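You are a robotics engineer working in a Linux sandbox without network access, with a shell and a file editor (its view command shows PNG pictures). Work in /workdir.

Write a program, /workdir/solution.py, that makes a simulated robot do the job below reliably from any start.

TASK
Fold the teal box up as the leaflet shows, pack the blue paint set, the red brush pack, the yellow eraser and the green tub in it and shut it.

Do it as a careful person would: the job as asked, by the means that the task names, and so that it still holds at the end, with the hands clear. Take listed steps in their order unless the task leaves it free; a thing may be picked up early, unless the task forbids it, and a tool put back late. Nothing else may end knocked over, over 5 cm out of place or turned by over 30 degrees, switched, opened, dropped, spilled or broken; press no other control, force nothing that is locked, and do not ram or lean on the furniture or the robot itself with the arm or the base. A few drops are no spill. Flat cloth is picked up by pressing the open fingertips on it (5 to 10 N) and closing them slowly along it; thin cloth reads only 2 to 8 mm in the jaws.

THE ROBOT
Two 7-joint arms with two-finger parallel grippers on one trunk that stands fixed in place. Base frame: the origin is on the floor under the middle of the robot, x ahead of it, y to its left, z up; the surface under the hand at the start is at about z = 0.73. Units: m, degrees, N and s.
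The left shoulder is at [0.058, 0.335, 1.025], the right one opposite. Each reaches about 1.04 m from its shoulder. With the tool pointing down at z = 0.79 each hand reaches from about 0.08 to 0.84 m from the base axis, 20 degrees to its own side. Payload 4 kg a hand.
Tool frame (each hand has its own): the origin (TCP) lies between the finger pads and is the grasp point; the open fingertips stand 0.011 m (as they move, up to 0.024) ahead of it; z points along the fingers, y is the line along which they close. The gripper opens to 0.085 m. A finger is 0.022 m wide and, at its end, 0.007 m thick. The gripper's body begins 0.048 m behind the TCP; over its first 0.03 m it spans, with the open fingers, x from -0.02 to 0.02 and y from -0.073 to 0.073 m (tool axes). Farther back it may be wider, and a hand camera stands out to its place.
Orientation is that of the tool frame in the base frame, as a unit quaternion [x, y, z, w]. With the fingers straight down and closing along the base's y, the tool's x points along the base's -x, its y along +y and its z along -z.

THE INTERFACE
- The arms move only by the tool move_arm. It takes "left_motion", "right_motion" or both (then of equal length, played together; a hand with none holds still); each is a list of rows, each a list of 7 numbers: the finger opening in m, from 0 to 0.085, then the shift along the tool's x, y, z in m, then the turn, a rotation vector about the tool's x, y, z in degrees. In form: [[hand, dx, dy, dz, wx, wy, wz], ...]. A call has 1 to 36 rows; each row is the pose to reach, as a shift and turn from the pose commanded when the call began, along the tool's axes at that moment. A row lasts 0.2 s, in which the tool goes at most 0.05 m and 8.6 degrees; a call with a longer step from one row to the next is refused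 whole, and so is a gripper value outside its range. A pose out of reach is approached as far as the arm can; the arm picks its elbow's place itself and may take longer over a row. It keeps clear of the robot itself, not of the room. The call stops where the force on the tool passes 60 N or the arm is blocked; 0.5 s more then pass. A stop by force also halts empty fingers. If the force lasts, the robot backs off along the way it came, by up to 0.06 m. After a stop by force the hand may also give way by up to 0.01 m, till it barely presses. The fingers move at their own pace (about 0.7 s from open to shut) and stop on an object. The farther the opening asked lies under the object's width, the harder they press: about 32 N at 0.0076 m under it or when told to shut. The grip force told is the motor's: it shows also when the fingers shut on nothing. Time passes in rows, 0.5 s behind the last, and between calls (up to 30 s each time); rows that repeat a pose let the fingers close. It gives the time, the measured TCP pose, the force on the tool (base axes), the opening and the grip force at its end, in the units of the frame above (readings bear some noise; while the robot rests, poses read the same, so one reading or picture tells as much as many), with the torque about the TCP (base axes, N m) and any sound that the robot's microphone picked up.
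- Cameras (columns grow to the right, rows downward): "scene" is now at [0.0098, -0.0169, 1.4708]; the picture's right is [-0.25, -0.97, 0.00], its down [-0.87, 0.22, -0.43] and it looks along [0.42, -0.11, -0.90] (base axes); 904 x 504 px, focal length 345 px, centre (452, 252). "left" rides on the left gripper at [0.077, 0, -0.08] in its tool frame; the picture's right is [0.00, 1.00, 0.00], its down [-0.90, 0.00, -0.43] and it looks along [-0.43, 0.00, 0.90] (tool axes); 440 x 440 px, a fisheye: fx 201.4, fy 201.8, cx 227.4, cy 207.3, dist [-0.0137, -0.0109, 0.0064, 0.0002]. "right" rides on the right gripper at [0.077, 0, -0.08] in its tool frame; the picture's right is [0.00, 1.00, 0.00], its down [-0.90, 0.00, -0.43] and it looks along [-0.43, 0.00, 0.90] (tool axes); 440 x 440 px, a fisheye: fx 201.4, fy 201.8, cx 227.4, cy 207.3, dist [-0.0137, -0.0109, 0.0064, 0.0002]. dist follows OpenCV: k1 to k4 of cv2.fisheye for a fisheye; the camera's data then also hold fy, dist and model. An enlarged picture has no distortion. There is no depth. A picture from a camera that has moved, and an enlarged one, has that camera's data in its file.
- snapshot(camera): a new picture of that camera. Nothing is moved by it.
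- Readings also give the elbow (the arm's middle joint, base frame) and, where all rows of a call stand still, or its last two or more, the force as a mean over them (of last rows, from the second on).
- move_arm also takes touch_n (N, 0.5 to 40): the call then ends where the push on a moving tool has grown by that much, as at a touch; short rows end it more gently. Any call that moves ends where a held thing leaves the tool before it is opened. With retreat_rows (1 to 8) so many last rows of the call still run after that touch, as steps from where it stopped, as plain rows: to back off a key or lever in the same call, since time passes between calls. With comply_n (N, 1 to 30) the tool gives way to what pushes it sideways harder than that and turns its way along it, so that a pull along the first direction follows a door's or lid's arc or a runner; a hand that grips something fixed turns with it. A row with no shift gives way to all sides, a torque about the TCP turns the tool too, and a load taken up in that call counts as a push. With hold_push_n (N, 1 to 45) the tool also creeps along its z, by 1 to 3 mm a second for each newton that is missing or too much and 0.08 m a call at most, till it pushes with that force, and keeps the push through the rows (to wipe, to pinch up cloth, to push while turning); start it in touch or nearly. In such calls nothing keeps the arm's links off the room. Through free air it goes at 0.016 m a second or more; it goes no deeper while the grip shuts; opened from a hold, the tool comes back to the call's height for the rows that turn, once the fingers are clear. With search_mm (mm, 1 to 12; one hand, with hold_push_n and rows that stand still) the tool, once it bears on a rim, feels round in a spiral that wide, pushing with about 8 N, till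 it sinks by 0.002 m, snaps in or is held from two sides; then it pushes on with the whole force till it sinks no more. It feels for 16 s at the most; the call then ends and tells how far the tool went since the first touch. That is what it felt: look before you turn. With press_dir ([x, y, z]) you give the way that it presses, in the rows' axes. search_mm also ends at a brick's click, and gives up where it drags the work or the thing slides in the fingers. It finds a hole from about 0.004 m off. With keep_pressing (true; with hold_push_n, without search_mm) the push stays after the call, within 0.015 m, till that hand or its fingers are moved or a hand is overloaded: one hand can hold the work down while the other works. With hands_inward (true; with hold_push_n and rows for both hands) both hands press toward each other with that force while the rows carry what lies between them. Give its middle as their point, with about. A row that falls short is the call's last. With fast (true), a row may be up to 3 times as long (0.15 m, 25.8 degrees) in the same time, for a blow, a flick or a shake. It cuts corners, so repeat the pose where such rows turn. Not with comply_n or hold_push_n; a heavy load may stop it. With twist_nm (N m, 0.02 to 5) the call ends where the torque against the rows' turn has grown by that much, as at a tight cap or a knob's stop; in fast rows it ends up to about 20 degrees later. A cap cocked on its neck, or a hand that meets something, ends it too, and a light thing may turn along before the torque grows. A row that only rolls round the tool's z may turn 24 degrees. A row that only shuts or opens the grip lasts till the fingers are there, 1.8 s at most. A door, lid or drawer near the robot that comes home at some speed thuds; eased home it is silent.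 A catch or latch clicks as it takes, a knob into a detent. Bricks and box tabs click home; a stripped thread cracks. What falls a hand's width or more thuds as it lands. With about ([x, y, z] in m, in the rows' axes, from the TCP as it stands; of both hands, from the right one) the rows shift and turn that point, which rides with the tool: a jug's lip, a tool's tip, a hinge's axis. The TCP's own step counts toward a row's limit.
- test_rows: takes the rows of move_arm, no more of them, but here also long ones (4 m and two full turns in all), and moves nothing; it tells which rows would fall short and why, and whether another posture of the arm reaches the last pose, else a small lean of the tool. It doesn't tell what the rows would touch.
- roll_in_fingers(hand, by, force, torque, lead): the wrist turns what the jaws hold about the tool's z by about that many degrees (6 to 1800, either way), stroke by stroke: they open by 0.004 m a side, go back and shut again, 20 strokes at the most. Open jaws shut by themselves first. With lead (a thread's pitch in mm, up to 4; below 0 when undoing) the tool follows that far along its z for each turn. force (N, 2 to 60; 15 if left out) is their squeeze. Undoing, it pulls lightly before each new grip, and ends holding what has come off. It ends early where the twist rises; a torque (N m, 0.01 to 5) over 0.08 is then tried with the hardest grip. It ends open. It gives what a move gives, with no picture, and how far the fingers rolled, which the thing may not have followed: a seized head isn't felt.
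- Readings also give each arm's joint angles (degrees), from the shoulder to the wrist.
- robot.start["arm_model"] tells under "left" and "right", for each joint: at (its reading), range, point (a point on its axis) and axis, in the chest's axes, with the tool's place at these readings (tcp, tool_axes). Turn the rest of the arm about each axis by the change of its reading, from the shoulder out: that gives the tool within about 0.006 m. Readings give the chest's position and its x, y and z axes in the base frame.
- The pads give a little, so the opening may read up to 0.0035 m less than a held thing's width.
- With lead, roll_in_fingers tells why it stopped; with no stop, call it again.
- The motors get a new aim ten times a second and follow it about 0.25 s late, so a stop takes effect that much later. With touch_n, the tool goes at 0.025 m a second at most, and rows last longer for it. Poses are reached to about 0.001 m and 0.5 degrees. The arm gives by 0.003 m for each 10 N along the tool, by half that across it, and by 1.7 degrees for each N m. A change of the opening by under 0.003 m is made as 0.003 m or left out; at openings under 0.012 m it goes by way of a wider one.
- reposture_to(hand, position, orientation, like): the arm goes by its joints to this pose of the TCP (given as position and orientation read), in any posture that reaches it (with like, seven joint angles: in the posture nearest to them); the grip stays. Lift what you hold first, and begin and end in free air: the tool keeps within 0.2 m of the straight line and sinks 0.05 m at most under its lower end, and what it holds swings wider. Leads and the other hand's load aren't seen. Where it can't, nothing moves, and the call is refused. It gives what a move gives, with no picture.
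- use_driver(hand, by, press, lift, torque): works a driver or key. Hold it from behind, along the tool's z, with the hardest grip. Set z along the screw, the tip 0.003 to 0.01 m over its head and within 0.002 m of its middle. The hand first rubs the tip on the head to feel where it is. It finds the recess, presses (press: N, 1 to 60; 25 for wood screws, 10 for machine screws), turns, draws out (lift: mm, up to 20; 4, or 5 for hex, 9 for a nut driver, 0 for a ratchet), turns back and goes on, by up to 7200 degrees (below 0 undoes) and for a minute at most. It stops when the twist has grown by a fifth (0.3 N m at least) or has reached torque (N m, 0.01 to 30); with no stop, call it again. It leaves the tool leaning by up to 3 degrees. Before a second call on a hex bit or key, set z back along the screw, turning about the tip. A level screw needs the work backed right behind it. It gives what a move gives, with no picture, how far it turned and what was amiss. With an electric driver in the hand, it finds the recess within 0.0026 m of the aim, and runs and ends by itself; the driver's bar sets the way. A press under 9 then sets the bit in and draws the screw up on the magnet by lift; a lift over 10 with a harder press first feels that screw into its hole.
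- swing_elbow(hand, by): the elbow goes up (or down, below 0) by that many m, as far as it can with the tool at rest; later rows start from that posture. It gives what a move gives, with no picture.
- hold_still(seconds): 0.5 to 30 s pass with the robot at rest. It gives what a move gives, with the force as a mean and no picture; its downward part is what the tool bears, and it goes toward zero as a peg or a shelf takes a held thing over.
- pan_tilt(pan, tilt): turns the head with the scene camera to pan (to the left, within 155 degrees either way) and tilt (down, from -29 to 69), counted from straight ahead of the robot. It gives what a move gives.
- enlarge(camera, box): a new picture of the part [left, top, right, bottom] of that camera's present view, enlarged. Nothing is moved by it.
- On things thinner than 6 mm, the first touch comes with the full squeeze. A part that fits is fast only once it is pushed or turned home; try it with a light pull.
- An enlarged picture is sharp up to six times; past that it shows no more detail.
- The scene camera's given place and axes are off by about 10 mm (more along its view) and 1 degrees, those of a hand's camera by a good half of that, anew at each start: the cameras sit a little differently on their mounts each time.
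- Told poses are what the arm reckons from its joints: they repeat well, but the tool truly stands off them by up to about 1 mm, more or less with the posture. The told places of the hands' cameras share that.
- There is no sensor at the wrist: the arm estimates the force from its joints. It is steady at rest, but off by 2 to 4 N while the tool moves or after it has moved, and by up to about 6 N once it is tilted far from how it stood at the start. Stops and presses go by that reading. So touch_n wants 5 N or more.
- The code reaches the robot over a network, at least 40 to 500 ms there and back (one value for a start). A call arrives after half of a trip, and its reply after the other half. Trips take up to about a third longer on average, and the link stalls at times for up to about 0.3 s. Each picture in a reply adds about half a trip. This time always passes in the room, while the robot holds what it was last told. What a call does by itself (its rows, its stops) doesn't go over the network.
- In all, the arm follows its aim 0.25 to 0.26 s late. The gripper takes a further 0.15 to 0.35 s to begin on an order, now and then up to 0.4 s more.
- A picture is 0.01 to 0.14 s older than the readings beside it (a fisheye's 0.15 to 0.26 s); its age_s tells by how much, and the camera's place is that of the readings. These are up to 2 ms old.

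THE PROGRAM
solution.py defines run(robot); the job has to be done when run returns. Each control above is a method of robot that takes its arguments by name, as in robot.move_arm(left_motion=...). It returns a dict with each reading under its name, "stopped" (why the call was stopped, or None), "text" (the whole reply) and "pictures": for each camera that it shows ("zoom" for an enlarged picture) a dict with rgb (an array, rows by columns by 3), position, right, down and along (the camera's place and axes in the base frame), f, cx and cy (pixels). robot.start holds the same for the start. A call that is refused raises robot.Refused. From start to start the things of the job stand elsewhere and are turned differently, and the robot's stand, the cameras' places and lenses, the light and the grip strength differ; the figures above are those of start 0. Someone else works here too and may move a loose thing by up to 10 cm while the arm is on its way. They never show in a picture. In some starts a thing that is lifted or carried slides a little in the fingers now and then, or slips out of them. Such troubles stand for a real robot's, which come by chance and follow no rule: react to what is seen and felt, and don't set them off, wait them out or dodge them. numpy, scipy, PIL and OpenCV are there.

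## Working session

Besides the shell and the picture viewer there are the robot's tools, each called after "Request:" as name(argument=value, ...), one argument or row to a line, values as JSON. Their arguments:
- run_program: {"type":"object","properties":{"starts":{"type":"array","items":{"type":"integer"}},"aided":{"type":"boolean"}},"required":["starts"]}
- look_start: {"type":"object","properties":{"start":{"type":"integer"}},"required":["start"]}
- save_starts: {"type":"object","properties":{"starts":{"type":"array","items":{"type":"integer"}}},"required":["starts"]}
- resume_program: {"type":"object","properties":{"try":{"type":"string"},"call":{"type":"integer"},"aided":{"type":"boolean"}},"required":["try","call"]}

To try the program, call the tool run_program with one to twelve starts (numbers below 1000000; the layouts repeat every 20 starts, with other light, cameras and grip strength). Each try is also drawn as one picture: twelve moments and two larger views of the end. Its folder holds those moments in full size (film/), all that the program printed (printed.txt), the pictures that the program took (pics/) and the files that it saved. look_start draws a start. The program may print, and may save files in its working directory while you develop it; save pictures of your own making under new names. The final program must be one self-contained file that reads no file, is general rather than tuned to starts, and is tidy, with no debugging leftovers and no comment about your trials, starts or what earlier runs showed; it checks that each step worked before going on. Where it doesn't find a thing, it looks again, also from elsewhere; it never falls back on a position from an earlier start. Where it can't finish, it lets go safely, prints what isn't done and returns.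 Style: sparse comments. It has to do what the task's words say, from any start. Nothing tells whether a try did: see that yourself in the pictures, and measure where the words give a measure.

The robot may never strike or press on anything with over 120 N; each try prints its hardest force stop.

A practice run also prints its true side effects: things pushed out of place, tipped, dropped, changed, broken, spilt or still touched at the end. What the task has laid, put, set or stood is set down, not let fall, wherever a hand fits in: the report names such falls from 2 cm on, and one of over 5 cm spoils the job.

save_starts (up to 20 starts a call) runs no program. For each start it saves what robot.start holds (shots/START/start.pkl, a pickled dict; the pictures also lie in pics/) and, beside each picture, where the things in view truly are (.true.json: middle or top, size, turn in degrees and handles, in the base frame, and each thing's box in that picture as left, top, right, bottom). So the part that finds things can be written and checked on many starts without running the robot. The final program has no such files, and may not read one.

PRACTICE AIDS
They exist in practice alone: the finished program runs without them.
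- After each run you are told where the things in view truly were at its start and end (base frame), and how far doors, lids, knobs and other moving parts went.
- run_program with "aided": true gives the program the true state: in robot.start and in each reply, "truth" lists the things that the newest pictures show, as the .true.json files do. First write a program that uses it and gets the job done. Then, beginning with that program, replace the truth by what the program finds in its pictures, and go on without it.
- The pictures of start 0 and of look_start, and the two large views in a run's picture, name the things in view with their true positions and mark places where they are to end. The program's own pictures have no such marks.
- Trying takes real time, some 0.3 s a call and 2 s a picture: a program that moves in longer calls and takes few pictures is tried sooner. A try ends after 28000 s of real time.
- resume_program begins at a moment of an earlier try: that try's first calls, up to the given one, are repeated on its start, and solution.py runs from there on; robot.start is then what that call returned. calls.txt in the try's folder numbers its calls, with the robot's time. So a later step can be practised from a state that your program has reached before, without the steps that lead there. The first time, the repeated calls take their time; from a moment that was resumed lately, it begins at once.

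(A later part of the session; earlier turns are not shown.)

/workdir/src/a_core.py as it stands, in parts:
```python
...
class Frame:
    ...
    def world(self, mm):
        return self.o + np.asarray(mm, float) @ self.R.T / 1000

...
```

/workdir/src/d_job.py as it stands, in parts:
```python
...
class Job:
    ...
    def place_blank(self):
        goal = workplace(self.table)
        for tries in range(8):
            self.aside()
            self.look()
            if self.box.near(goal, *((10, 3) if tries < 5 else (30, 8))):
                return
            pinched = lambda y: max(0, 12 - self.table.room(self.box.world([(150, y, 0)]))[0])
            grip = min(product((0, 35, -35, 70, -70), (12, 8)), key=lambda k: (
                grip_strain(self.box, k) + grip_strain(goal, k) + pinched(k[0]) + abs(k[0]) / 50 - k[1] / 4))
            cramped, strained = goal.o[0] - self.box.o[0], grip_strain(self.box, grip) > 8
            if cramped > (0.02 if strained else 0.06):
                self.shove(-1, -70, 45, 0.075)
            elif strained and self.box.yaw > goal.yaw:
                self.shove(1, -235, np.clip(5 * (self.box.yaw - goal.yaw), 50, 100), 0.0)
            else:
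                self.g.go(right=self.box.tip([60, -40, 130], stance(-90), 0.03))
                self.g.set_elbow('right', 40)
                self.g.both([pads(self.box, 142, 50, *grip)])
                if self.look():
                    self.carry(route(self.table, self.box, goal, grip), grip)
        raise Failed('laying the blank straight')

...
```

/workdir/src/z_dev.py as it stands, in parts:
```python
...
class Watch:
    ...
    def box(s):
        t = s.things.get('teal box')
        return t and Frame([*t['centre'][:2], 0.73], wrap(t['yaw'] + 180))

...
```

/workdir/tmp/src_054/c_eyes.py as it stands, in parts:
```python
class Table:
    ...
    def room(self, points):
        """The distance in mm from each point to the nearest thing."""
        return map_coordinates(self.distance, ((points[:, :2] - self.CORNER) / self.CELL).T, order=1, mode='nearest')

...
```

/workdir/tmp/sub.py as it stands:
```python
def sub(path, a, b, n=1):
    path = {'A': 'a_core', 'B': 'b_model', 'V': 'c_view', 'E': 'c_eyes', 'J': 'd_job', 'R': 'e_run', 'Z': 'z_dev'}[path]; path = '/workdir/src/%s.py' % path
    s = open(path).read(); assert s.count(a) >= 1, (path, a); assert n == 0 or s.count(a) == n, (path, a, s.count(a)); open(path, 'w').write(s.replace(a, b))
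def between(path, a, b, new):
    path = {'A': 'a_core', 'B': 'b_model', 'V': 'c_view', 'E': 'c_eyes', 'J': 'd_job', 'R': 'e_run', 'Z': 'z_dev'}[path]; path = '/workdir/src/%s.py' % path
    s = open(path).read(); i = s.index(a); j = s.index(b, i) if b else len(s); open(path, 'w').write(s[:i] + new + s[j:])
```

```bash
cd /workdir && cat src/c_view.py src/c_eyes.py && cat tmp/t17.py lg.sh src/mk.py
```

```text
class View:
    """A picture with its camera. error is the camera's turn (degrees) and shift (mm) in its mount's axes."""

    def __init__(self, picture, error, mount=np.eye(3)):
        self.picture, self.mount = picture, mount
        self.rgb = cv2.GaussianBlur(np.asarray(picture['rgb'], np.float32), (0, 0), 0.7)
        self.hsv = cv2.cvtColor(self.rgb, cv2.COLOR_RGB2HSV)
        r, g, b = cv2.split(self.rgb)
        self.chroma = g - r
        self.teal = np.clip((g - r) / (g + r + 20) * 6 - 0.4, 0, 1)
        self.correct(error)

    def correct(self, error):
        p, M = self.picture, self.mount
        self.eye = p['position'] + M @ error[3:] / 1000
        self.R = M @ Rot.from_rotvec(error[:3], degrees=True).as_matrix() @ M.T @ np.column_stack(
            [p['right'], p['down'], p['along']])

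    def project(self, points):
        p, c = self.picture, (points - self.eye) @ self.R
        if p.get('model') == 'fisheye':
            r = np.hypot(c[..., 0], c[..., 1]) + 1e-9
            t = np.arctan2(r, c[..., 2])
            scale = t * np.polyval([*p['dist'][::-1], 1], t * t) / r
        else:
            scale = 1 / np.maximum(c[..., 2], 1e-3)
        return c[..., :2] * scale[..., None] * [p['f'], p.get('fy') or p['f']] + [p['cx'] - 0.5, p['cy'] - 0.5]

    def ground(self, uv, z, guess):
        """The point at height z that is seen at uv."""
        return np.r_[least_squares(lambda p: self.project(np.r_[p, z]) - uv, guess[:2]).x, z]

    def pixels_per_mm(self, point):
        return self.picture['f'] / np.linalg.norm(point - self.eye) / 1000

    @staticmethod
    def sample(image, uv):
        return np.nan_to_num(map_coordinates(image, [uv[..., 1], uv[..., 0]], order=1, cval=np.nan))

    def edges(self, points, tangents, normals):
        uv = self.project(points)
        n = (self.project(points + tangents * 1e-3) - uv)[:, ::-1] * [1, -1]
        n *= np.sign(np.sum(n * (self.project(points + normals * 1e-3) - uv), 1))[:, None]
        return uv, n / (np.linalg.norm(n, axis=1, keepdims=True) + 1e-9)

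    def contrast(self, edges, off):
        """For each edge point: teal off px inside it, and not teal as far outside."""
        uv, n = self.edges(*edges)
        inside = np.all((uv > off) & (uv < np.array(self.teal.shape[::-1]) - off - 1), 1)
        return (self.sample(self.teal, uv - n * off) - self.sample(self.teal, uv + n * off)) * inside

    def match(self, edges, reach):
        """Which edge points have the end of a teal face within reach px, where that is, and across what direction."""
        uv, n = self.edges(*edges)
        s = np.arange(-reach - 2, reach + 2.01, 0.5)
        line = uv[:, None] + s[:, None] * n[:, None]
        chroma, teal = self.sample(self.chroma, line), self.sample(self.teal, line)
        drop = chroma[:, :-4] - chroma[:, 4:]
        valid = (teal[:, :-8] > 0.6) & (np.minimum(teal[:, 6:-2], teal[:, 8:]) < 0.4)
        i = np.argmax(drop[:, 2:-2] * valid * np.exp(-(s[4:-4] / (1.5 * reach)) ** 2), 1)
        rows = np.arange(len(i))
        a, b, c = (drop[rows, i + k] for k in (1, 2, 3))
        at = s[i + 4] + 0.5 * np.clip((c - a) / np.maximum(4 * b - 2 * a - 2 * c, 1e-3), -1, 1)
        ok = valid[rows, i] & (b > 10) & np.all((line >= 0) & (line <= np.array(self.teal.shape[::-1]) - 1), (1, 2))
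        return ok, (uv + at[:, None] * n)[ok], n[ok]

    def search(self, box, fold, panels=PANELS):
        """The box's pose that fits best, on grids of (span mm, step mm, span degrees, step degrees)."""
        for span, step, swing, notch in ((120, 12, 24, 4), (12, 4, 4.5, 1.5)):
            teal = cv2.GaussianBlur(self.teal, (0, 0), 0.4 * step * self.pixels_per_mm(box.o))
            points, _, normals = (a[::3] for a in outline(box, fold, self.eye, panels))
            pairs = np.array([points - normals * step / 1000, points + normals * step / 1000]) - box.o
            grid = np.arange(-span, span + 1, step) / 1000
            places = box.o + np.array([(x, y, 0) for x in grid for y in grid])
            found = []
            for a in np.arange(-swing, swing + 0.1, notch):
                seen = self.sample(teal, self.project(places[:, None, None] + pairs @ turn(EZ, a).T))
                score = np.mean(seen[:, 0] * (1.3 - seen[:, 1]), 1)
                found.append((score.max(), a, places[score.argmax()]))
            _, a, o = max(found, key=lambda f: f[0])
            box = Frame(o, wrap(box.yaw + a))
        return box

    def scan(self, box, fold, ranges, off):
        """Sets the folds named in ranges to the values there that fit best."""
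        names, off = descendants(next(iter(ranges))), max(1.5, off * self.pixels_per_mm(box.o))
        trials = [dict(zip(ranges, values)) for values in product(*ranges.values())]
        fold.update(max(trials, key=lambda t: self.contrast(outline(box, {**fold, **t}, self.eye, names), off).sum()))

    def refine(self, box, fold, names=(), panels=PANELS):
        """Fits the box's pose and the folds named; returns the pose and the number of edge points that agree."""
        start = np.array([0, 0, 0] + [fold[n] for n in names], float)

        def edges(x):
            frame = Frame(box.o + [x[0] / 1000, x[1] / 1000, 0], box.yaw + x[2])
            return frame, outline(frame, {**fold, **dict(zip(names, x[3:]))}, self.eye, panels)

        def misfit(x):
            return np.r_[np.sum((self.project(edges(x)[1][0][ok]) - uv) * n, 1), (x - start) / 10]

        x = start
        for reach in (5, 3, 1.8):
            ok, uv, n = self.match(edges(x)[1], max(2, round(reach * self.pixels_per_mm(box.o))))
            fit = least_squares(misfit, x, loss='cauchy', f_scale=0.8, max_nfev=12)
            x = fit.x
        fold.update(zip(names, x[3:]))
        return edges(x)[0], int(np.sum(np.abs(fit.fun[:len(uv)]) < 1.2))

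    def patches(self, good):
        """The outlines of the largest patches in the good's colour, without and with their glare and shade."""
        (low, high), (h, s, v) = good.hues, cv2.split(self.hsv)
        hue = (h - low) % 360 < high - low
        masks = [cv2.morphologyEx(np.uint8(hue & (s > good.saturation * k) & (v > dark)), cv2.MORPH_OPEN, np.ones((3, 3)))
                 for k, dark in ((1, 25), (0.55, 4))]
        for mask in masks:
            labels = cv2.connectedComponents(cv2.dilate(mask, np.ones((7, 7))))[1] * mask
            sure = np.bincount(labels[masks[0] > 0], minlength=1)
            largest = [i for i in np.argsort(-sure)[:3] if sure[i] > 36]
            for group in [[i] for i in largest] + [largest[:2]] * (len(largest) > 1):
                yield cv2.convexHull(np.argwhere(np.isin(labels, group))[:, ::-1].astype(np.int32))[:, 0]

    def surround(self, hull):
        """The shares of grey and of teal around a patch."""
        patch = cv2.fillConvexPoly(np.zeros(self.teal.shape, np.uint8), hull, 1)
        ring = cv2.dilate(patch, np.ones((17, 17))) > cv2.dilate(patch, np.ones((7, 7)))
        return np.mean(self.hsv[ring, 1] < 0.28), np.mean(self.teal[ring] > 0.6)

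    def fit(self, hull, corners, start):
        """The pose on start's level in which corners fill the hull, and the misfit in mm."""
        ways = np.array([(cosd(a), sind(a)) for a in range(0, 360, 10)]).T
        extent, scale = np.max(hull @ ways, 0) + 0.5, self.pixels_per_mm(start.o)
        frame = lambda x: Frame(start.o + [x[0] / 1000, x[1] / 1000, 0], start.yaw + x[2])

        def misfit(x):
            over = (np.max(self.project(frame(x).world(corners)) @ ways, 0) - extent) / scale
            return np.r_[over - np.clip(np.median(over), -1.5, 2.5), x[2] / 200]

        best = least_squares(misfit, np.zeros(3), loss='soft_l1', f_scale=0.7, max_nfev=25)
        return frame(best.x), np.mean(np.abs(best.fun))


def calibrate(box, views):
    """Fits the flat blank's pose and each camera's error to (camera, view) pairs."""
    cameras = list(dict(views))
    spread = np.array([50, 50, 10] + [1, 1, 1, 9, 9, 9] * len(cameras))

    def apply(x):
        for camera, view in views:
            view.correct(x[3:].reshape(-1, 6)[cameras.index(camera)])
        return Frame(box.o + [x[0] / 1000, x[1] / 1000, 0], box.yaw + x[2])

    def misfit(x):
        points = outline(apply(x), FLAT, box.o + EZ)[0]
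        return np.concatenate([np.sum((view.project(points[ok]) - uv) * n, 1)
                               for (_, view), (ok, uv, n) in zip(views, matches)] + [x / spread])

    x = np.zeros(len(spread))
    seen = [view.search(box, FLAT) for _, view in views]
    box = seen[-1]
    for reach in (8, 5, 3, 2):
        matches = [view.match(outline(at, FLAT, view.eye), reach) for (_, view), at in zip(views, seen)]
        fit = least_squares(misfit, x, loss='cauchy', f_scale=reach / 4, x_scale=spread, max_nfev=25)
        x = fit.x
        seen = [apply(x)] * len(views)
    close = np.split(np.abs(fit.fun[:-len(x)]) < 1, np.cumsum([len(m[1]) for m in matches])[:-1])
    return seen[0], dict(zip(cameras, x[3:].reshape(-1, 6))), [int(c.sum()) for c in close]


class Table:
    """The table seen from above: the blank's patch, the front edge, and the room between the other things."""
    CELL, CORNER = 0.005, np.array([0.1, -0.9])

    def __init__(self, view, z):
        cells = np.moveaxis(np.indices((180, 320)), 0, -1) * self.CELL + self.CORNER
        uv = view.project(np.dstack([cells, np.full(cells.shape[:2], z)]))
        _, labels, stats, _ = cv2.connectedComponentsWithStats((view.sample(view.teal, uv) > 0.6).astype(np.uint8))
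        patch = (labels == 1 + np.argmax(np.r_[stats[1:, 4], 0])).astype(np.uint8)
        self.blank, self.z = cells[patch > 0], z
        if len(self.blank) * self.CELL ** 2 < 0.05:
            raise Failed('finding the blank')
        grown = lambda n: cv2.dilate(patch, np.ones((n, n))) > 0
        h, s, v = (view.sample(channel, uv) for channel in cv2.split(view.hsv))
        wood = [np.median(c[grown(15) & ~grown(5)]) for c in (h, s, v)]
        free = grown(5) | (abs(h - wood[0]) < 7) & (abs(s - wood[1]) < 0.14) & (v > 0.6 * wood[2])
        x, ahead = cells[:, 0, 0], abs(cells[0, :, 1]) < 0.35
        self.edge = max(x[(free[:, ahead].mean(1) < 0.5) & (x < self.blank[:, 0].mean() - 0.08)], default=x[0])
        free = cv2.morphologyEx((free | (x < self.edge + 0.02)[:, None]).astype(np.uint8), cv2.MORPH_CLOSE, np.ones((3, 3)))
        distance = lambda m: cv2.distanceTransform(m, cv2.DIST_L2, 5) * self.CELL * 1000
        self.distance = distance(free) - distance(1 - free)

    def room(self, points):
        """The distance in mm from each point to the nearest thing."""
        return map_coordinates(self.distance, ((points[:, :2] - self.CORNER) / self.CELL).T, order=1, mode='nearest')

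    def guesses(self):
        centre = self.blank.mean(0)
        along = np.linalg.svd(self.blank - centre, full_matrices=False)[2][0]
        return [Frame([*(centre + 0.066 * d), self.z], np.degrees(np.arctan2(-d[0], d[1]))) for d in (along, -along)]


class Seen:
    """A good as it lies: the middle of its foot, and its size that way up."""

    def __init__(self, at, size, misfit):
        self.at, self.size, self.misfit = at, size, misfit


class Eyes:
    BOARD = 0.012
    # How near an edge to look (mm), the angles to try, and by how much the fold can have come undone.
    SCANS = {'side': (1.3, np.arange(-4, 125, 1.5), 45), 'front ear': (1.3, np.arange(-40, 130, 1.5), 45),
             'back ear': (1.3, np.arange(-40, 130, 1.5), 45), 'wing': (1.3, np.arange(-8, 125, 1.5), 45),
             'flap': (2, np.arange(-40, 115, 2), 45), 'back': (3, np.arange(-2, 100, 4), 120),
             'lid': (3, np.arange(-4, 100, 2), 120), 'front': (1.5, np.arange(0, 100, 2), 120)}

    def __init__(self, robot):
        self.robot, self.scene = robot, None
        self.error = {camera: np.zeros(6) for camera in ('scene', *HANDS)}

    def view(self, camera, mount=np.eye(3)):
        return View(self.robot.snapshot(camera=camera)['pictures'][camera], self.error[camera], mount)

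    def zoom(self, centre, half):
        """The scene camera's view of half mm to either side of centre."""
        size = np.array(self.scene.teal.shape[::-1])
        half = np.minimum(half * self.scene.pixels_per_mm(centre) * size / size[0], size / 2)
        middle = np.clip(self.scene.project(centre), half, size - half)
        box = [int(v) for v in (*(middle - half), *(middle + half))]
        return View(self.robot.enlarge(camera='scene', box=box)['pictures']['zoom'], self.error['scene'])

    def find_blank(self, z):
        self.scene = self.view('scene')
        guesses = Table(self.scene, z).guesses()
        return max((self.scene.refine(self.scene.search(b, FLAT), FLAT) for b in guesses), key=lambda f: f[1])[0]

    def calibrate(self, box, views):
        """Returns the blank's pose, or None if the views don't agree on it."""
        box, errors, support = calibrate(box, views)
        if min(support) < 70:
            return None
        self.error = errors
        self.scene.correct(errors['scene'])
        return box

    def find_box(self, box, fold, names):
        """Returns the box's pose and sets the folds named."""
        known = [n for n in PANELS if not any(n in descendants(m) for m in names)]
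        for _ in range(3):
            view = self.zoom(box.world([0, -70, 20]), 400)
            near, support = view.refine(box, fold, (), known)
            far, more = view.refine(view.search(box, fold, known), fold, (), known)
            if more > 1.1 * support + 5 and not far.near(box, 4, 2):
                box = far
                continue
            joint = ('back', 'lid') if 'lid' in names else ()
            for group in [joint] * bool(joint) + [(n,) for n in names if n not in joint]:
                offs, angles, undone = zip(*(self.SCANS[n.rstrip('+-')] for n in group))
                view.scan(near, fold, {n: a[a > fold[n] - u] for n, a, u in zip(group, angles, undone)}, offs[0])
            box, support = view.refine(near, fold, names)
            if support > 40:
                return box
        raise Failed('finding the box')

    def find_good(self, good, view, table):
        """Looks for the good on the board, the table or the box's floor."""
        found = []
        for hull in view.patches(good):
            grey, teal = view.surround(hull)
            z = table + (CARD / 1000 if teal > 0.3 else self.BOARD if grey > 0.4 else 0)
            o = view.ground((hull.min(0) + hull.max(0)) / 2, z + good.size[2] / 2000, view.eye + view.R[:, 2] * 0.3)
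            for size in good.postures():
                for yaw in (0,) if good.round and size == good.size else (0, 45, 90, 135):
                    at, misfit = view.fit(hull, good.corners(size), Frame([*o[:2], z], yaw))
                    found.append(Seen(at, size, misfit + (size != good.size)))
        best = min(found, key=lambda seen: seen.misfit, default=None)
        return best if best and best.misfit < 4 else None

    def find_held(self, good, view, held):
        """Where the good is in the fingers, near where it should be."""
        fits = [view.fit(hull, good.corners(held.size), held.at) for hull in view.patches(good)]
        at, misfit = min(fits, key=lambda f: f[1], default=(None, np.inf))
        return at if misfit < 4 else held.at
exec(open('/workdir/dev/vis.py').read()); exec(open('/workdir/src/d_job.py').read())
ims=[]
for r in sys.argv[1:]:
    k=pickle.load(open('/workdir/runs/%s/stage1.pkl'%r,'rb')); tb=Table.__new__(Table); vars(tb).update(k['table']); b=Frame(*k['box'][1:]); goal=workplace(tb)
    print(r,b.o.round(3),round(b.yaw),goal.o[:2].round(2),goal.yaw,'wingroom',tb.room(b.world([(135,-235,0),(135,-270,0),(135,-200,0)])).round(),[round(min(grip_strain(b,(y,l)) for l in (8,12))) for y in (0,35,70)])
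    im=cv2.cvtColor(np.clip(tb.distance*2+60*(tb.distance>0),0,255).astype(np.uint8),cv2.COLOR_GRAY2BGR); im=cv2.resize(im,None,fx=2,fy=2)
    for f,c in ((b,(0,0,255)),(goal,(255,0,0))):
        for p in (f.world(RIM)[:,:2]-tb.CORNER)/tb.CELL*2: cv2.circle(im,(int(p[1]),int(p[0])),1,c,-1)
    ims.append(im[::-1,::-1][:,100:620])
cv2.imwrite('/workdir/tmp/a.png',np.hstack(ims))
#!/bin/bash
# lg.sh run from to : condensed log between calls
awk -v a=${2:-0} -v b=${3:-9999} '$1 ~ /^[0-9]+$/ {n=$1} n>=a && n<=b' runs/$1/log.txt | grep -v ' snap$\| enla$\| t[0-9]*$' | sed 's/STOP row.*held thing left.*/LEFT/' | cut -c1-${4:-150}
"""mk.py [truth|eyes|final] [run stage [last]] -> solution.py"""
import sys, glob, pickle, base64, py_compile
mode = sys.argv[1]; rd = lambda n: open('/workdir/src/' + n + '.py').read()
parts = {'truth': ['a_core', 't_truth', 'd_job', 'z_dev'], 'eyes': ['a_core', 'b_model', 'c_view', 'c_eyes', 'd_job', 'e_run', 'z_dev'], 'final': ['a_core', 'b_model', 'c_view', 'c_eyes', 'd_job', 'e_run']}[mode]
s = ''.join(map(rd, parts))
if len(sys.argv) > 2:
    if sys.argv[2] != '-':
        d = sorted(glob.glob('/workdir/runs/%s*' % sys.argv[2]))[0]; b = open('%s/stage%s.pkl' % (d, sys.argv[3]), 'rb').read(); n = pickle.loads(b)['n']
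        s += '\nSTAGE, FIRST, KEPT = %s, %d, %r\n' % (sys.argv[3], n, base64.b64encode(b).decode()); print('resume', d.split('/')[-1], 'call', n)
    if len(sys.argv) > 4: s += 'LAST = %s\n' % sys.argv[4]
open('/workdir/solution.py', 'w').write(s); py_compile.compile('/workdir/solution.py', doraise=True); print(len(s.split('\n')), 'lines')
```

```bash
cd /workdir && cat > tmp/e1.py <<'EOF'
exec(open('/workdir/tmp/sub.py').read())
sub('J', "            elif strained and self.box.yaw > goal.yaw:\n", "            elif strained and self.box.yaw > goal.yaw and self.table.room(self.box.world([(145, -235, 0)]))[0] > 35:\n")
EOF
python3 tmp/e1.py && python3 src/mk.py eyes && python3 dev/dry.py 12 2>&1 | tail -15; ls runs | tail -20
```

```text
1448 lines
dry 12 240 calls, 687 s
045_start10
045_start16
046_start1
046_start10
046_start16
047_start16
048_start10
048_start16
049_start16
050_start16
051_start16
052_start16
053_start1
053_start10
053_start14
053_start4
054_start10
054_start12
054_start4
054_start7
```

Request:
run_program(
  starts=[12,16,17,0,2],
  aided=true,
)

```text
start 12: the program ran to its end; ended at 866 s after 340 calls; force stops 0; side effects: none; picture: runs/055_start12/film.png
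truly, at the start (base frame, m): teal box middle [0.511, -0.265, 0.731], turned -156.0 degrees; blue paint set middle [0.472, 0.223, 0.752], turned 3.0 degrees; teal box inside top [0.512, -0.267, 0.733], turned -156.0 degrees; red brush pack middle [0.467, 0.311, 0.751], turned 3.0 degrees; yellow eraser middle [0.435, 0.124, 0.751], turned 3.0 degrees; green tub middle [0.519, 0.129, 0.76], turned 3.0 degrees; starter goods board middle [0.473, 0.211, 0.736], turned 3.0 degrees; teal box front wall middle [0.465, -0.163, 0.731], turned to -0.0 degrees (shut 90.0, open 0.0); teal box wall top middle [0.453, -0.137, 0.731], turned to -0.0 degrees (shut 90.0, open 0.0); teal box right side middle [0.414, -0.309, 0.731], turned to -0.0 degrees (shut 90.0, open 0.0); teal box left side middle [0.609, -0.221, 0.731], turned to -0.0 degrees (shut 90.0, open 0.0); teal box inner wall middle [0.441, -0.111, 0.731], turned to -0.0 degrees (shut 90.0, open 0.0); teal box right front ear middle [0.367, -0.207, 0.731], turned to -0.0 degrees (shut 90.0, open 0.0); teal box left front ear middle [0.562, -0.118, 0.731], turned to -0.0 degrees (shut 90.0, open 0.0); teal box back wall middle [0.558, -0.367, 0.731], turned to -0.0 degrees (shut 90.0, open 0.0); teal box right back ear middle [0.46, -0.411, 0.731], turned to 0.0 degrees (shut 90.0, open 0.0)
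truly, at the end (base frame, m): teal box middle [0.466, -0.194, 0.731], turned 173.0 degrees; blue paint set middle [0.464, -0.197, 0.743], turned -8.0 degrees; teal box inside top [0.466, -0.195, 0.733], turned 173.0 degrees; red brush pack middle [0.457, -0.252, 0.742], turned -7.0 degrees; yellow eraser middle [0.444, -0.144, 0.742], turned 172.0 degrees; green tub middle [0.501, -0.151, 0.751], turned 89.0 degrees; teal box wall top middle [0.477, -0.111, 0.782], turned to 91.3 degrees (shut 90.0, open 0.0); teal box front wall middle [0.477, -0.108, 0.757], turned to 89.4 degrees (shut 90.0, open 0.0); teal box inner wall middle [0.476, -0.115, 0.757], turned to 87.9 degrees (shut 90.0, open 0.0); teal box lid flap middle [0.476, -0.118, 0.757], turned to 89.1 degrees (shut 90.0, open 0.0); teal box right front ear middle [0.425, -0.104, 0.757], turned to 89.6 degrees (shut 90.0, open 0.0); teal box back wall middle [0.455, -0.28, 0.757], turned to 90.4 degrees (shut 90.0, open 0.0); teal box right back ear middle [0.403, -0.269, 0.757], turned to 90.0 degrees (shut 90.0, open 0.0); teal box left back ear middle [0.508, -0.283, 0.757], turned to 90.0 degrees (shut 90.0, open 0.0); teal box lid middle [0.465, -0.198, 0.78], turned to 91.2 degrees (shut 90.0, open 0.0); teal box right lid wing middle [0.389, -0.186, 0.76], turned to 87.9 degrees (shut 90.0, open 0.0)
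truly, parts that move: teal box front wall turns from 90 (shut) to 0 (open) degrees: -0 at the start, -0.1 to 90.8 on the way, 89.4 at the end; teal box wall top turns from 90 (shut) to 0 (open) degrees: -0 at the start, -1.6 to 91.4 on the way, 91.3 at the end; teal box right side turns from 90 (shut) to 0 (open) degrees: -0 at the start, -0 to 146.4 on the way, 89.5 at the end; teal box left side turns from 90 (shut) to 0 (open) degrees: -0 at the start, -0.1 to 145 on the way, 89.4 at the end; teal box inner wall turns from 90 (shut) to 0 (open) degrees: -0 at the start, -0 to 109.9 on the way, 87.9 at the end; teal box right front ear turns from 90 (shut) to 0 (open) degrees: -0 at the start, -27.9 to 153.4 on the way, 89.6 at the end; teal box left front ear turns from 90 (shut) to 0 (open) degrees: -0 at the start, -24.5 to 149.8 on the way, 89.6 at the end; teal box back wall turns from 90 (shut) to 0 (open) degrees: -0 at the start, -0.1 to 90.5 on the way, 90.4 at the end

start 16: the program ran to its end; ended at 757 s after 305 calls; force stops 0; side effects: none; picture: runs/055_start16/film.png
truly, at the start (base frame, m): teal box middle [0.35, -0.144, 0.731], turned -156.0 degrees; blue paint set middle [0.463, 0.189, 0.752], turned -109.0 degrees; teal box inside top [0.351, -0.146, 0.733], turned -156.0 degrees; red brush pack middle [0.546, 0.16, 0.751], turned -109.0 degrees; yellow eraser middle [0.385, 0.261, 0.751], turned -109.0 degrees; green tub middle [0.357, 0.182, 0.76], turned -109.0 degrees; teal box left front ear middle [0.403, 0.002, 0.731], turned to -0.0 degrees (shut 90.0, open 0.0); teal box front wall middle [0.305, -0.042, 0.731], turned to -0.0 degrees (shut 90.0, open 0.0); teal box wall top middle [0.294, -0.015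, 0.731], turned to -0.0 degrees (shut 90.0, open 0.0); teal box left side middle [0.449, -0.101, 0.731], turned to -0.0 degrees (shut 90.0, open 0.0); teal box inner wall middle [0.282, 0.011, 0.731], turned to -0.0 degrees (shut 90.0, open 0.0); teal box right front ear middle [0.207, -0.084, 0.731], turned to -0.0 degrees (shut 90.0, open 0.0); teal box right side middle [0.252, -0.187, 0.731], turned to -0.0 degrees (shut 90.0, open 0.0); teal box left back ear middle [0.493, -0.204, 0.731], turned to 0.0 degrees (shut 90.0, open 0.0); teal box back wall middle [0.396, -0.247, 0.731], turned to -0.0 degrees (shut 90.0, open 0.0); starter goods board middle [0.452, 0.193, 0.736], turned -109.0 degrees
truly, at the end (base frame, m): teal box middle [0.458, -0.195, 0.731], turned 178.0 degrees; blue paint set middle [0.458, -0.198, 0.743], turned 177.0 degrees; teal box inside top [0.458, -0.197, 0.733], turned 178.0 degrees; red brush pack middle [0.453, -0.255, 0.742], turned 178.0 degrees; yellow eraser middle [0.433, -0.146, 0.742], turned -3.0 degrees; green tub middle [0.489, -0.153, 0.751], turned -19.0 degrees; teal box wall top middle [0.462, -0.112, 0.782], turned to 91.5 degrees (shut 90.0, open 0.0); teal box lid flap middle [0.461, -0.12, 0.77], turned to 89.3 degrees (shut 90.0, open 0.0); teal box front wall middle [0.462, -0.109, 0.757], turned to 89.4 degrees (shut 90.0, open 0.0); teal box inner wall middle [0.461, -0.116, 0.757], turned to 87.7 degrees (shut 90.0, open 0.0); teal box right front ear middle [0.409, -0.11, 0.757], turned to 89.6 degrees (shut 90.0, open 0.0); teal box back wall middle [0.454, -0.283, 0.757], turned to 87.3 degrees (shut 90.0, open 0.0); teal box right back ear middle [0.401, -0.277, 0.757], turned to 89.4 degrees (shut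 90.0, open 0.0); teal box left back ear middle [0.508, -0.281, 0.757], turned to 89.4 degrees (shut 90.0, open 0.0); teal box lid middle [0.458, -0.203, 0.787], turned to 89.8 degrees (shut 90.0, open 0.0); teal box left lid wing middle [0.535, -0.202, 0.767], turned to 88.2 degrees (shut 90.0, open 0.0)
truly, parts that move: teal box left front ear turns from 90 (shut) to 0 (open) degrees: -0 at the start, -27.9 to 148.4 on the way, 89.6 at the end; teal box front wall turns from 90 (shut) to 0 (open) degrees: -0 at the start, -0.1 to 90.6 on the way, 89.4 at the end; teal box wall top turns from 90 (shut) to 0 (open) degrees: -0 at the start, -1.5 to 92.8 on the way, 91.5 at the end; teal box left side turns from 90 (shut) to 0 (open) degrees: -0 at the start, -0 to 146.6 on the way, 89.5 at the end; teal box inner wall turns from 90 (shut) to 0 (open) degrees: -0 at the start, -0 to 109.5 on the way, 87.7 at the end; teal box right front ear turns from 90 (shut) to 0 (open) degrees: -0 at the start, -27.9 to 152.2 on the way, 89.6 at the end; teal box right side turns from 90 (shut) to 0 (open) degrees: -0 at the start, -0 to 146.6 on the way, 89.5 at the end; teal box left back ear turns from 90 (shut) to 0 (open) degrees: 0 at the start, -27.9 to 153.8 on the way, 89.4 at the end

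start 17: the program ran to its end; ended at 761 s after 327 calls; force stops 0; side effects: none; picture: runs/055_start17/film.png
truly, at the start (base frame, m): teal box middle [0.498, -0.18, 0.731], turned -155.0 degrees; blue paint set middle [0.508, 0.255, 0.752], turned -22.0 degrees; teal box inside top [0.498, -0.181, 0.733], turned -155.0 degrees; red brush pack middle [0.541, 0.336, 0.751], turned -22.0 degrees; yellow eraser middle [0.432, 0.181, 0.751], turned -22.0 degrees; green tub middle [0.51, 0.149, 0.76], turned -22.0 degrees; teal box left side middle [0.595, -0.135, 0.731], turned to -0.0 degrees (shut 90.0, open 0.0); teal box front wall middle [0.451, -0.077, 0.731], turned to -0.0 degrees (shut 90.0, open 0.0); teal box left front ear middle [0.548, -0.033, 0.731], turned to -0.0 degrees (shut 90.0, open 0.0); teal box wall top middle [0.439, -0.051, 0.731], turned to -0.0 degrees (shut 90.0, open 0.0); teal box back wall middle [0.545, -0.282, 0.731], turned to -0.0 degrees (shut 90.0, open 0.0); teal box right side middle [0.4, -0.224, 0.731], turned to -0.0 degrees (shut 90.0, open 0.0); teal box left back ear middle [0.642, -0.237, 0.731], turned to 0.0 degrees (shut 90.0, open 0.0); teal box inner wall middle [0.427, -0.025, 0.731], turned to -0.0 degrees (shut 90.0, open 0.0); teal box right front ear middle [0.354, -0.122, 0.731], turned to -0.0 degrees (shut 90.0, open 0.0); starter goods board middle [0.503, 0.244, 0.736], turned -22.0 degrees
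truly, at the end (base frame, m): teal box middle [0.473, -0.238, 0.731], turned -177.0 degrees; blue paint set middle [0.474, -0.24, 0.743], turned 2.0 degrees; teal box inside top [0.473, -0.24, 0.733], turned -177.0 degrees; red brush pack middle [0.477, -0.297, 0.742], turned 3.0 degrees; yellow eraser middle [0.444, -0.19, 0.742], turned 2.0 degrees; green tub middle [0.501, -0.187, 0.751], turned 72.0 degrees; teal box wall top middle [0.469, -0.155, 0.782], turned to 90.8 degrees (shut 90.0, open 0.0); teal box front wall middle [0.469, -0.152, 0.757], turned to 89.4 degrees (shut 90.0, open 0.0); teal box inner wall middle [0.469, -0.159, 0.757], turned to 88.4 degrees (shut 90.0, open 0.0); teal box lid flap middle [0.469, -0.162, 0.757], turned to 89.3 degrees (shut 90.0, open 0.0); teal box right front ear middle [0.416, -0.158, 0.757], turned to 89.6 degrees (shut 90.0, open 0.0); teal box back wall middle [0.477, -0.325, 0.757], turned to 90.4 degrees (shut 90.0, open 0.0); teal box left back ear middle [0.53, -0.319, 0.757], turned to 90.0 degrees (shut 90.0, open 0.0); teal box right back ear middle [0.424, -0.324, 0.757], turned to 90.0 degrees (shut 90.0, open 0.0); teal box lid middle [0.473, -0.243, 0.78], turned to 91.0 degrees (shut 90.0, open 0.0); teal box left lid wing middle [0.551, -0.236, 0.76], turned to 87.9 degrees (shut 90.0, open 0.0)
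truly, parts that move: teal box left side turns from 90 (shut) to 0 (open) degrees: -0 at the start, -0 to 144.1 on the way, 89.3 at the end; teal box front wall turns from 90 (shut) to 0 (open) degrees: -0 at the start, -0.1 to 90.8 on the way, 89.4 at the end; teal box left front ear turns from 90 (shut) to 0 (open) degrees: -0 at the start, -22.1 to 150.1 on the way, 89.6 at the end; teal box wall top turns from 90 (shut) to 0 (open) degrees: -0 at the start, -1.6 to 96.3 on the way, 90.8 at the end; teal box back wall turns from 90 (shut) to 0 (open) degrees: -0 at the start, -1 to 90.5 on the way, 90.4 at the end; teal box right side turns from 90 (shut) to 0 (open) degrees: -0 at the start, -0 to 146.6 on the way, 89.4 at the end; teal box left back ear turns from 90 (shut) to 0 (open) degrees: 0 at the start, -22.1 to 154.9 on the way, 90 at the end; teal box inner wall turns from 90 (shut) to 0 (open) degrees: -0 at the start, -0 to 108.7 on the way, 88.4 at the end
Trouble: finding the box

start 0: the program ran to its end; ended at 856 s after 329 calls; force stops 0; side effects: none; picture: runs/055_start0/film.png
truly, at the start (base frame, m): teal box middle [0.525, -0.21, 0.731], turned 147.0 degrees; blue paint set middle [0.664, 0.217, 0.752], turned -10.0 degrees; teal box inside top [0.524, -0.211, 0.733], turned 147.0 degrees; red brush pack middle [0.68, 0.304, 0.751], turned -10.0 degrees; yellow eraser middle [0.606, 0.129, 0.751], turned -10.0 degrees; green tub middle [0.689, 0.114, 0.76], turned -10.0 degrees; teal box front wall middle [0.586, -0.116, 0.731], turned to -0.0 degrees (shut 90.0, open 0.0); teal box right front ear middle [0.497, -0.057, 0.731], turned to -0.0 degrees (shut 90.0, open 0.0); teal box wall top middle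 [0.602, -0.092, 0.731], turned to -0.0 degrees (shut 90.0, open 0.0); teal box right side middle [0.435, -0.151, 0.731], turned to 0.0 degrees (shut 90.0, open 0.0); teal box inner wall middle [0.618, -0.068, 0.731], turned to -0.0 degrees (shut 90.0, open 0.0); starter goods board middle [0.662, 0.205, 0.736], turned -10.0 degrees; teal box left front ear middle [0.676, -0.174, 0.731], turned to -0.0 degrees (shut 90.0, open 0.0); teal box left side middle [0.614, -0.268, 0.731], turned to -0.0 degrees (shut 90.0, open 0.0); teal box back wall middle [0.463, -0.304, 0.731], turned to -0.0 degrees (shut 90.0, open 0.0); teal box right back ear middle [0.374, -0.245, 0.731], turned to 0.0 degrees (shut 90.0, open 0.0)
truly, at the end (base frame, m): teal box middle [0.457, -0.193, 0.731], turned 177.0 degrees; blue paint set middle [0.46, -0.198, 0.743], turned -4.0 degrees; teal box inside top [0.456, -0.195, 0.733], turned 177.0 degrees; red brush pack middle [0.454, -0.253, 0.742], turned -4.0 degrees; yellow eraser middle [0.432, -0.144, 0.742], turned -4.0 degrees; green tub middle [0.489, -0.144, 0.751], turned 77.0 degrees; teal box wall top middle [0.461, -0.11, 0.782], turned to 91.3 degrees (shut 90.0, open 0.0); teal box lid flap middle [0.461, -0.118, 0.767], turned to 88.6 degrees (shut 90.0, open 0.0); teal box front wall middle [0.462, -0.107, 0.757], turned to 89.4 degrees (shut 90.0, open 0.0); teal box inner wall middle [0.461, -0.114, 0.757], turned to 87.9 degrees (shut 90.0, open 0.0); teal box right front ear middle [0.409, -0.107, 0.757], turned to 89.6 degrees (shut 90.0, open 0.0); teal box back wall middle [0.451, -0.281, 0.757], turned to 87.5 degrees (shut 90.0, open 0.0); teal box left back ear middle [0.505, -0.28, 0.757], turned to 90.1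 degrees (shut 90.0, open 0.0); teal box lid middle [0.456, -0.201, 0.785], turned to 90.7 degrees (shut 90.0, open 0.0); teal box left lid wing middle [0.534, -0.201, 0.765], turned to 88.4 degrees (shut 90.0, open 0.0); teal box right lid wing middle [0.379, -0.192, 0.765], turned to 88.1 degrees (shut 90.0, open 0.0)
truly, parts that move: teal box front wall turns from 90 (shut) to 0 (open) degrees: -0 at the start, -0.1 to 90.7 on the way, 89.4 at the end; teal box right front ear turns from 90 (shut) to 0 (open) degrees: -0 at the start, -48.1 to 154.1 on the way, 89.6 at the end; teal box wall top turns from 90 (shut) to 0 (open) degrees: -0 at the start, -1.5 to 96.2 on the way, 91.3 at the end; teal box right side turns from 90 (shut) to 0 (open) degrees: 0 at the start, 0 to 151.7 on the way, 90.4 at the end; teal box inner wall turns from 90 (shut) to 0 (open) degrees: -0 at the start, -0 to 109.9 on the way, 87.9 at the end; teal box left front ear turns from 90 (shut) to 0 (open) degrees: -0 at the start, -26.5 to 150.4 on the way, 89.6 at the end; teal box left side turns from 90 (shut) to 0 (open) degrees: -0 at the start, -0 to 145.7 on the way, 89.4 at the end; teal box back wall turns from 90 (shut) to 0 (open) degrees: -0 at the start, -0.7 to 90.5 on the way, 87.5 at the end

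start 2: the program ran to its end; ended at 814 s after 314 calls; force stops 0; side effects: none; picture: runs/055_start2/film.png
truly, at the start (base frame, m): teal box middle [0.481, -0.108, 0.731], turned -171.0 degrees; blue paint set middle [0.541, 0.208, 0.752], turned -108.0 degrees; teal box inside top [0.482, -0.11, 0.733], turned -171.0 degrees; red brush pack middle [0.625, 0.181, 0.751], turned -108.0 degrees; yellow eraser middle [0.462, 0.278, 0.751], turned -108.0 degrees; green tub middle [0.436, 0.198, 0.76], turned -108.0 degrees; starter goods board middle [0.53, 0.211, 0.736], turned -108.0 degrees; teal box right side middle [0.376, -0.125, 0.731], turned to -0.0 degrees (shut 90.0, open 0.0); teal box front wall middle [0.464, 0.003, 0.731], turned to -0.0 degrees (shut 90.0, open 0.0); teal box wall top middle [0.46, 0.031, 0.731], turned to -0.0 degrees (shut 90.0, open 0.0); teal box right front ear middle [0.358, -0.014, 0.731], turned to -0.0 degrees (shut 90.0, open 0.0); teal box left side middle [0.587, -0.091, 0.731], turned to -0.0 degrees (shut 90.0, open 0.0); teal box back wall middle [0.499, -0.219, 0.731], turned to -0.0 degrees (shut 90.0, open 0.0); teal box inner wall middle [0.455, 0.06, 0.731], turned to -0.0 degrees (shut 90.0, open 0.0); teal box left front ear middle [0.57, 0.02, 0.731], turned to -0.0 degrees (shut 90.0, open 0.0); teal box right back ear middle [0.393, -0.235, 0.731], turned to 0.0 degrees (shut 90.0, open 0.0)
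truly, at the end (base frame, m): teal box middle [0.46, -0.197, 0.731], turned 177.0 degrees; blue paint set middle [0.462, -0.201, 0.743], turned 177.0 degrees; teal box inside top [0.46, -0.199, 0.733], turned 177.0 degrees; red brush pack middle [0.458, -0.256, 0.742], turned 177.0 degrees; yellow eraser middle [0.437, -0.149, 0.742], turned -4.0 degrees; green tub middle [0.494, -0.154, 0.751], turned -18.0 degrees; teal box wall top middle [0.465, -0.114, 0.783], turned to 90.0 degrees (shut 90.0, open 0.0); teal box front wall middle [0.466, -0.11, 0.757], turned to 89.4 degrees (shut 90.0, open 0.0); teal box inner wall middle [0.465, -0.117, 0.757], turned to 89.2 degrees (shut 90.0, open 0.0); teal box lid flap middle [0.465, -0.121, 0.757], turned to 89.3 degrees (shut 90.0, open 0.0); teal box right front ear middle [0.413, -0.111, 0.757], turned to 89.6 degrees (shut 90.0, open 0.0); teal box back wall middle [0.455, -0.283, 0.757], turned to 90.5 degrees (shut 90.0, open 0.0); teal box right back ear middle [0.402, -0.277, 0.757], turned to 90.6 degrees (shut 90.0, open 0.0); teal box left back ear middle [0.509, -0.283, 0.757], turned to 90.5 degrees (shut 90.0, open 0.0); teal box lid middle [0.46, -0.202, 0.78], turned to 91.0 degrees (shut 90.0, open 0.0); teal box left lid wing middle [0.538, -0.203, 0.76], turned to 87.9 degrees (shut 90.0, open 0.0)
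truly, parts that move: teal box right side turns from 90 (shut) to 0 (open) degrees: -0 at the start, -0 to 146.4 on the way, 89.3 at the end; teal box front wall turns from 90 (shut) to 0 (open) degrees: -0 at the start, -0.1 to 91.2 on the way, 89.4 at the end; teal box wall top turns from 90 (shut) to 0 (open) degrees: -0 at the start, -1.5 to 94.8 on the way, 90 at the end; teal box right front ear turns from 90 (shut) to 0 (open) degrees: -0 at the start, -27.9 to 155.3 on the way, 89.6 at the end; teal box left side turns from 90 (shut) to 0 (open) degrees: -0 at the start, -0 to 142.6 on the way, 89.2 at the end; teal box back wall turns from 90 (shut) to 0 (open) degrees: -0 at the start, -0.8 to 90.5 on the way, 90.5 at the end; teal box inner wall turns from 90 (shut) to 0 (open) degrees: -0 at the start, -0 to 110 on the way, 89.2 at the end; teal box left front ear turns from 90 (shut) to 0 (open) degrees: -0 at the start, -17.9 to 148.7 on the way, 89.6 at the end
```

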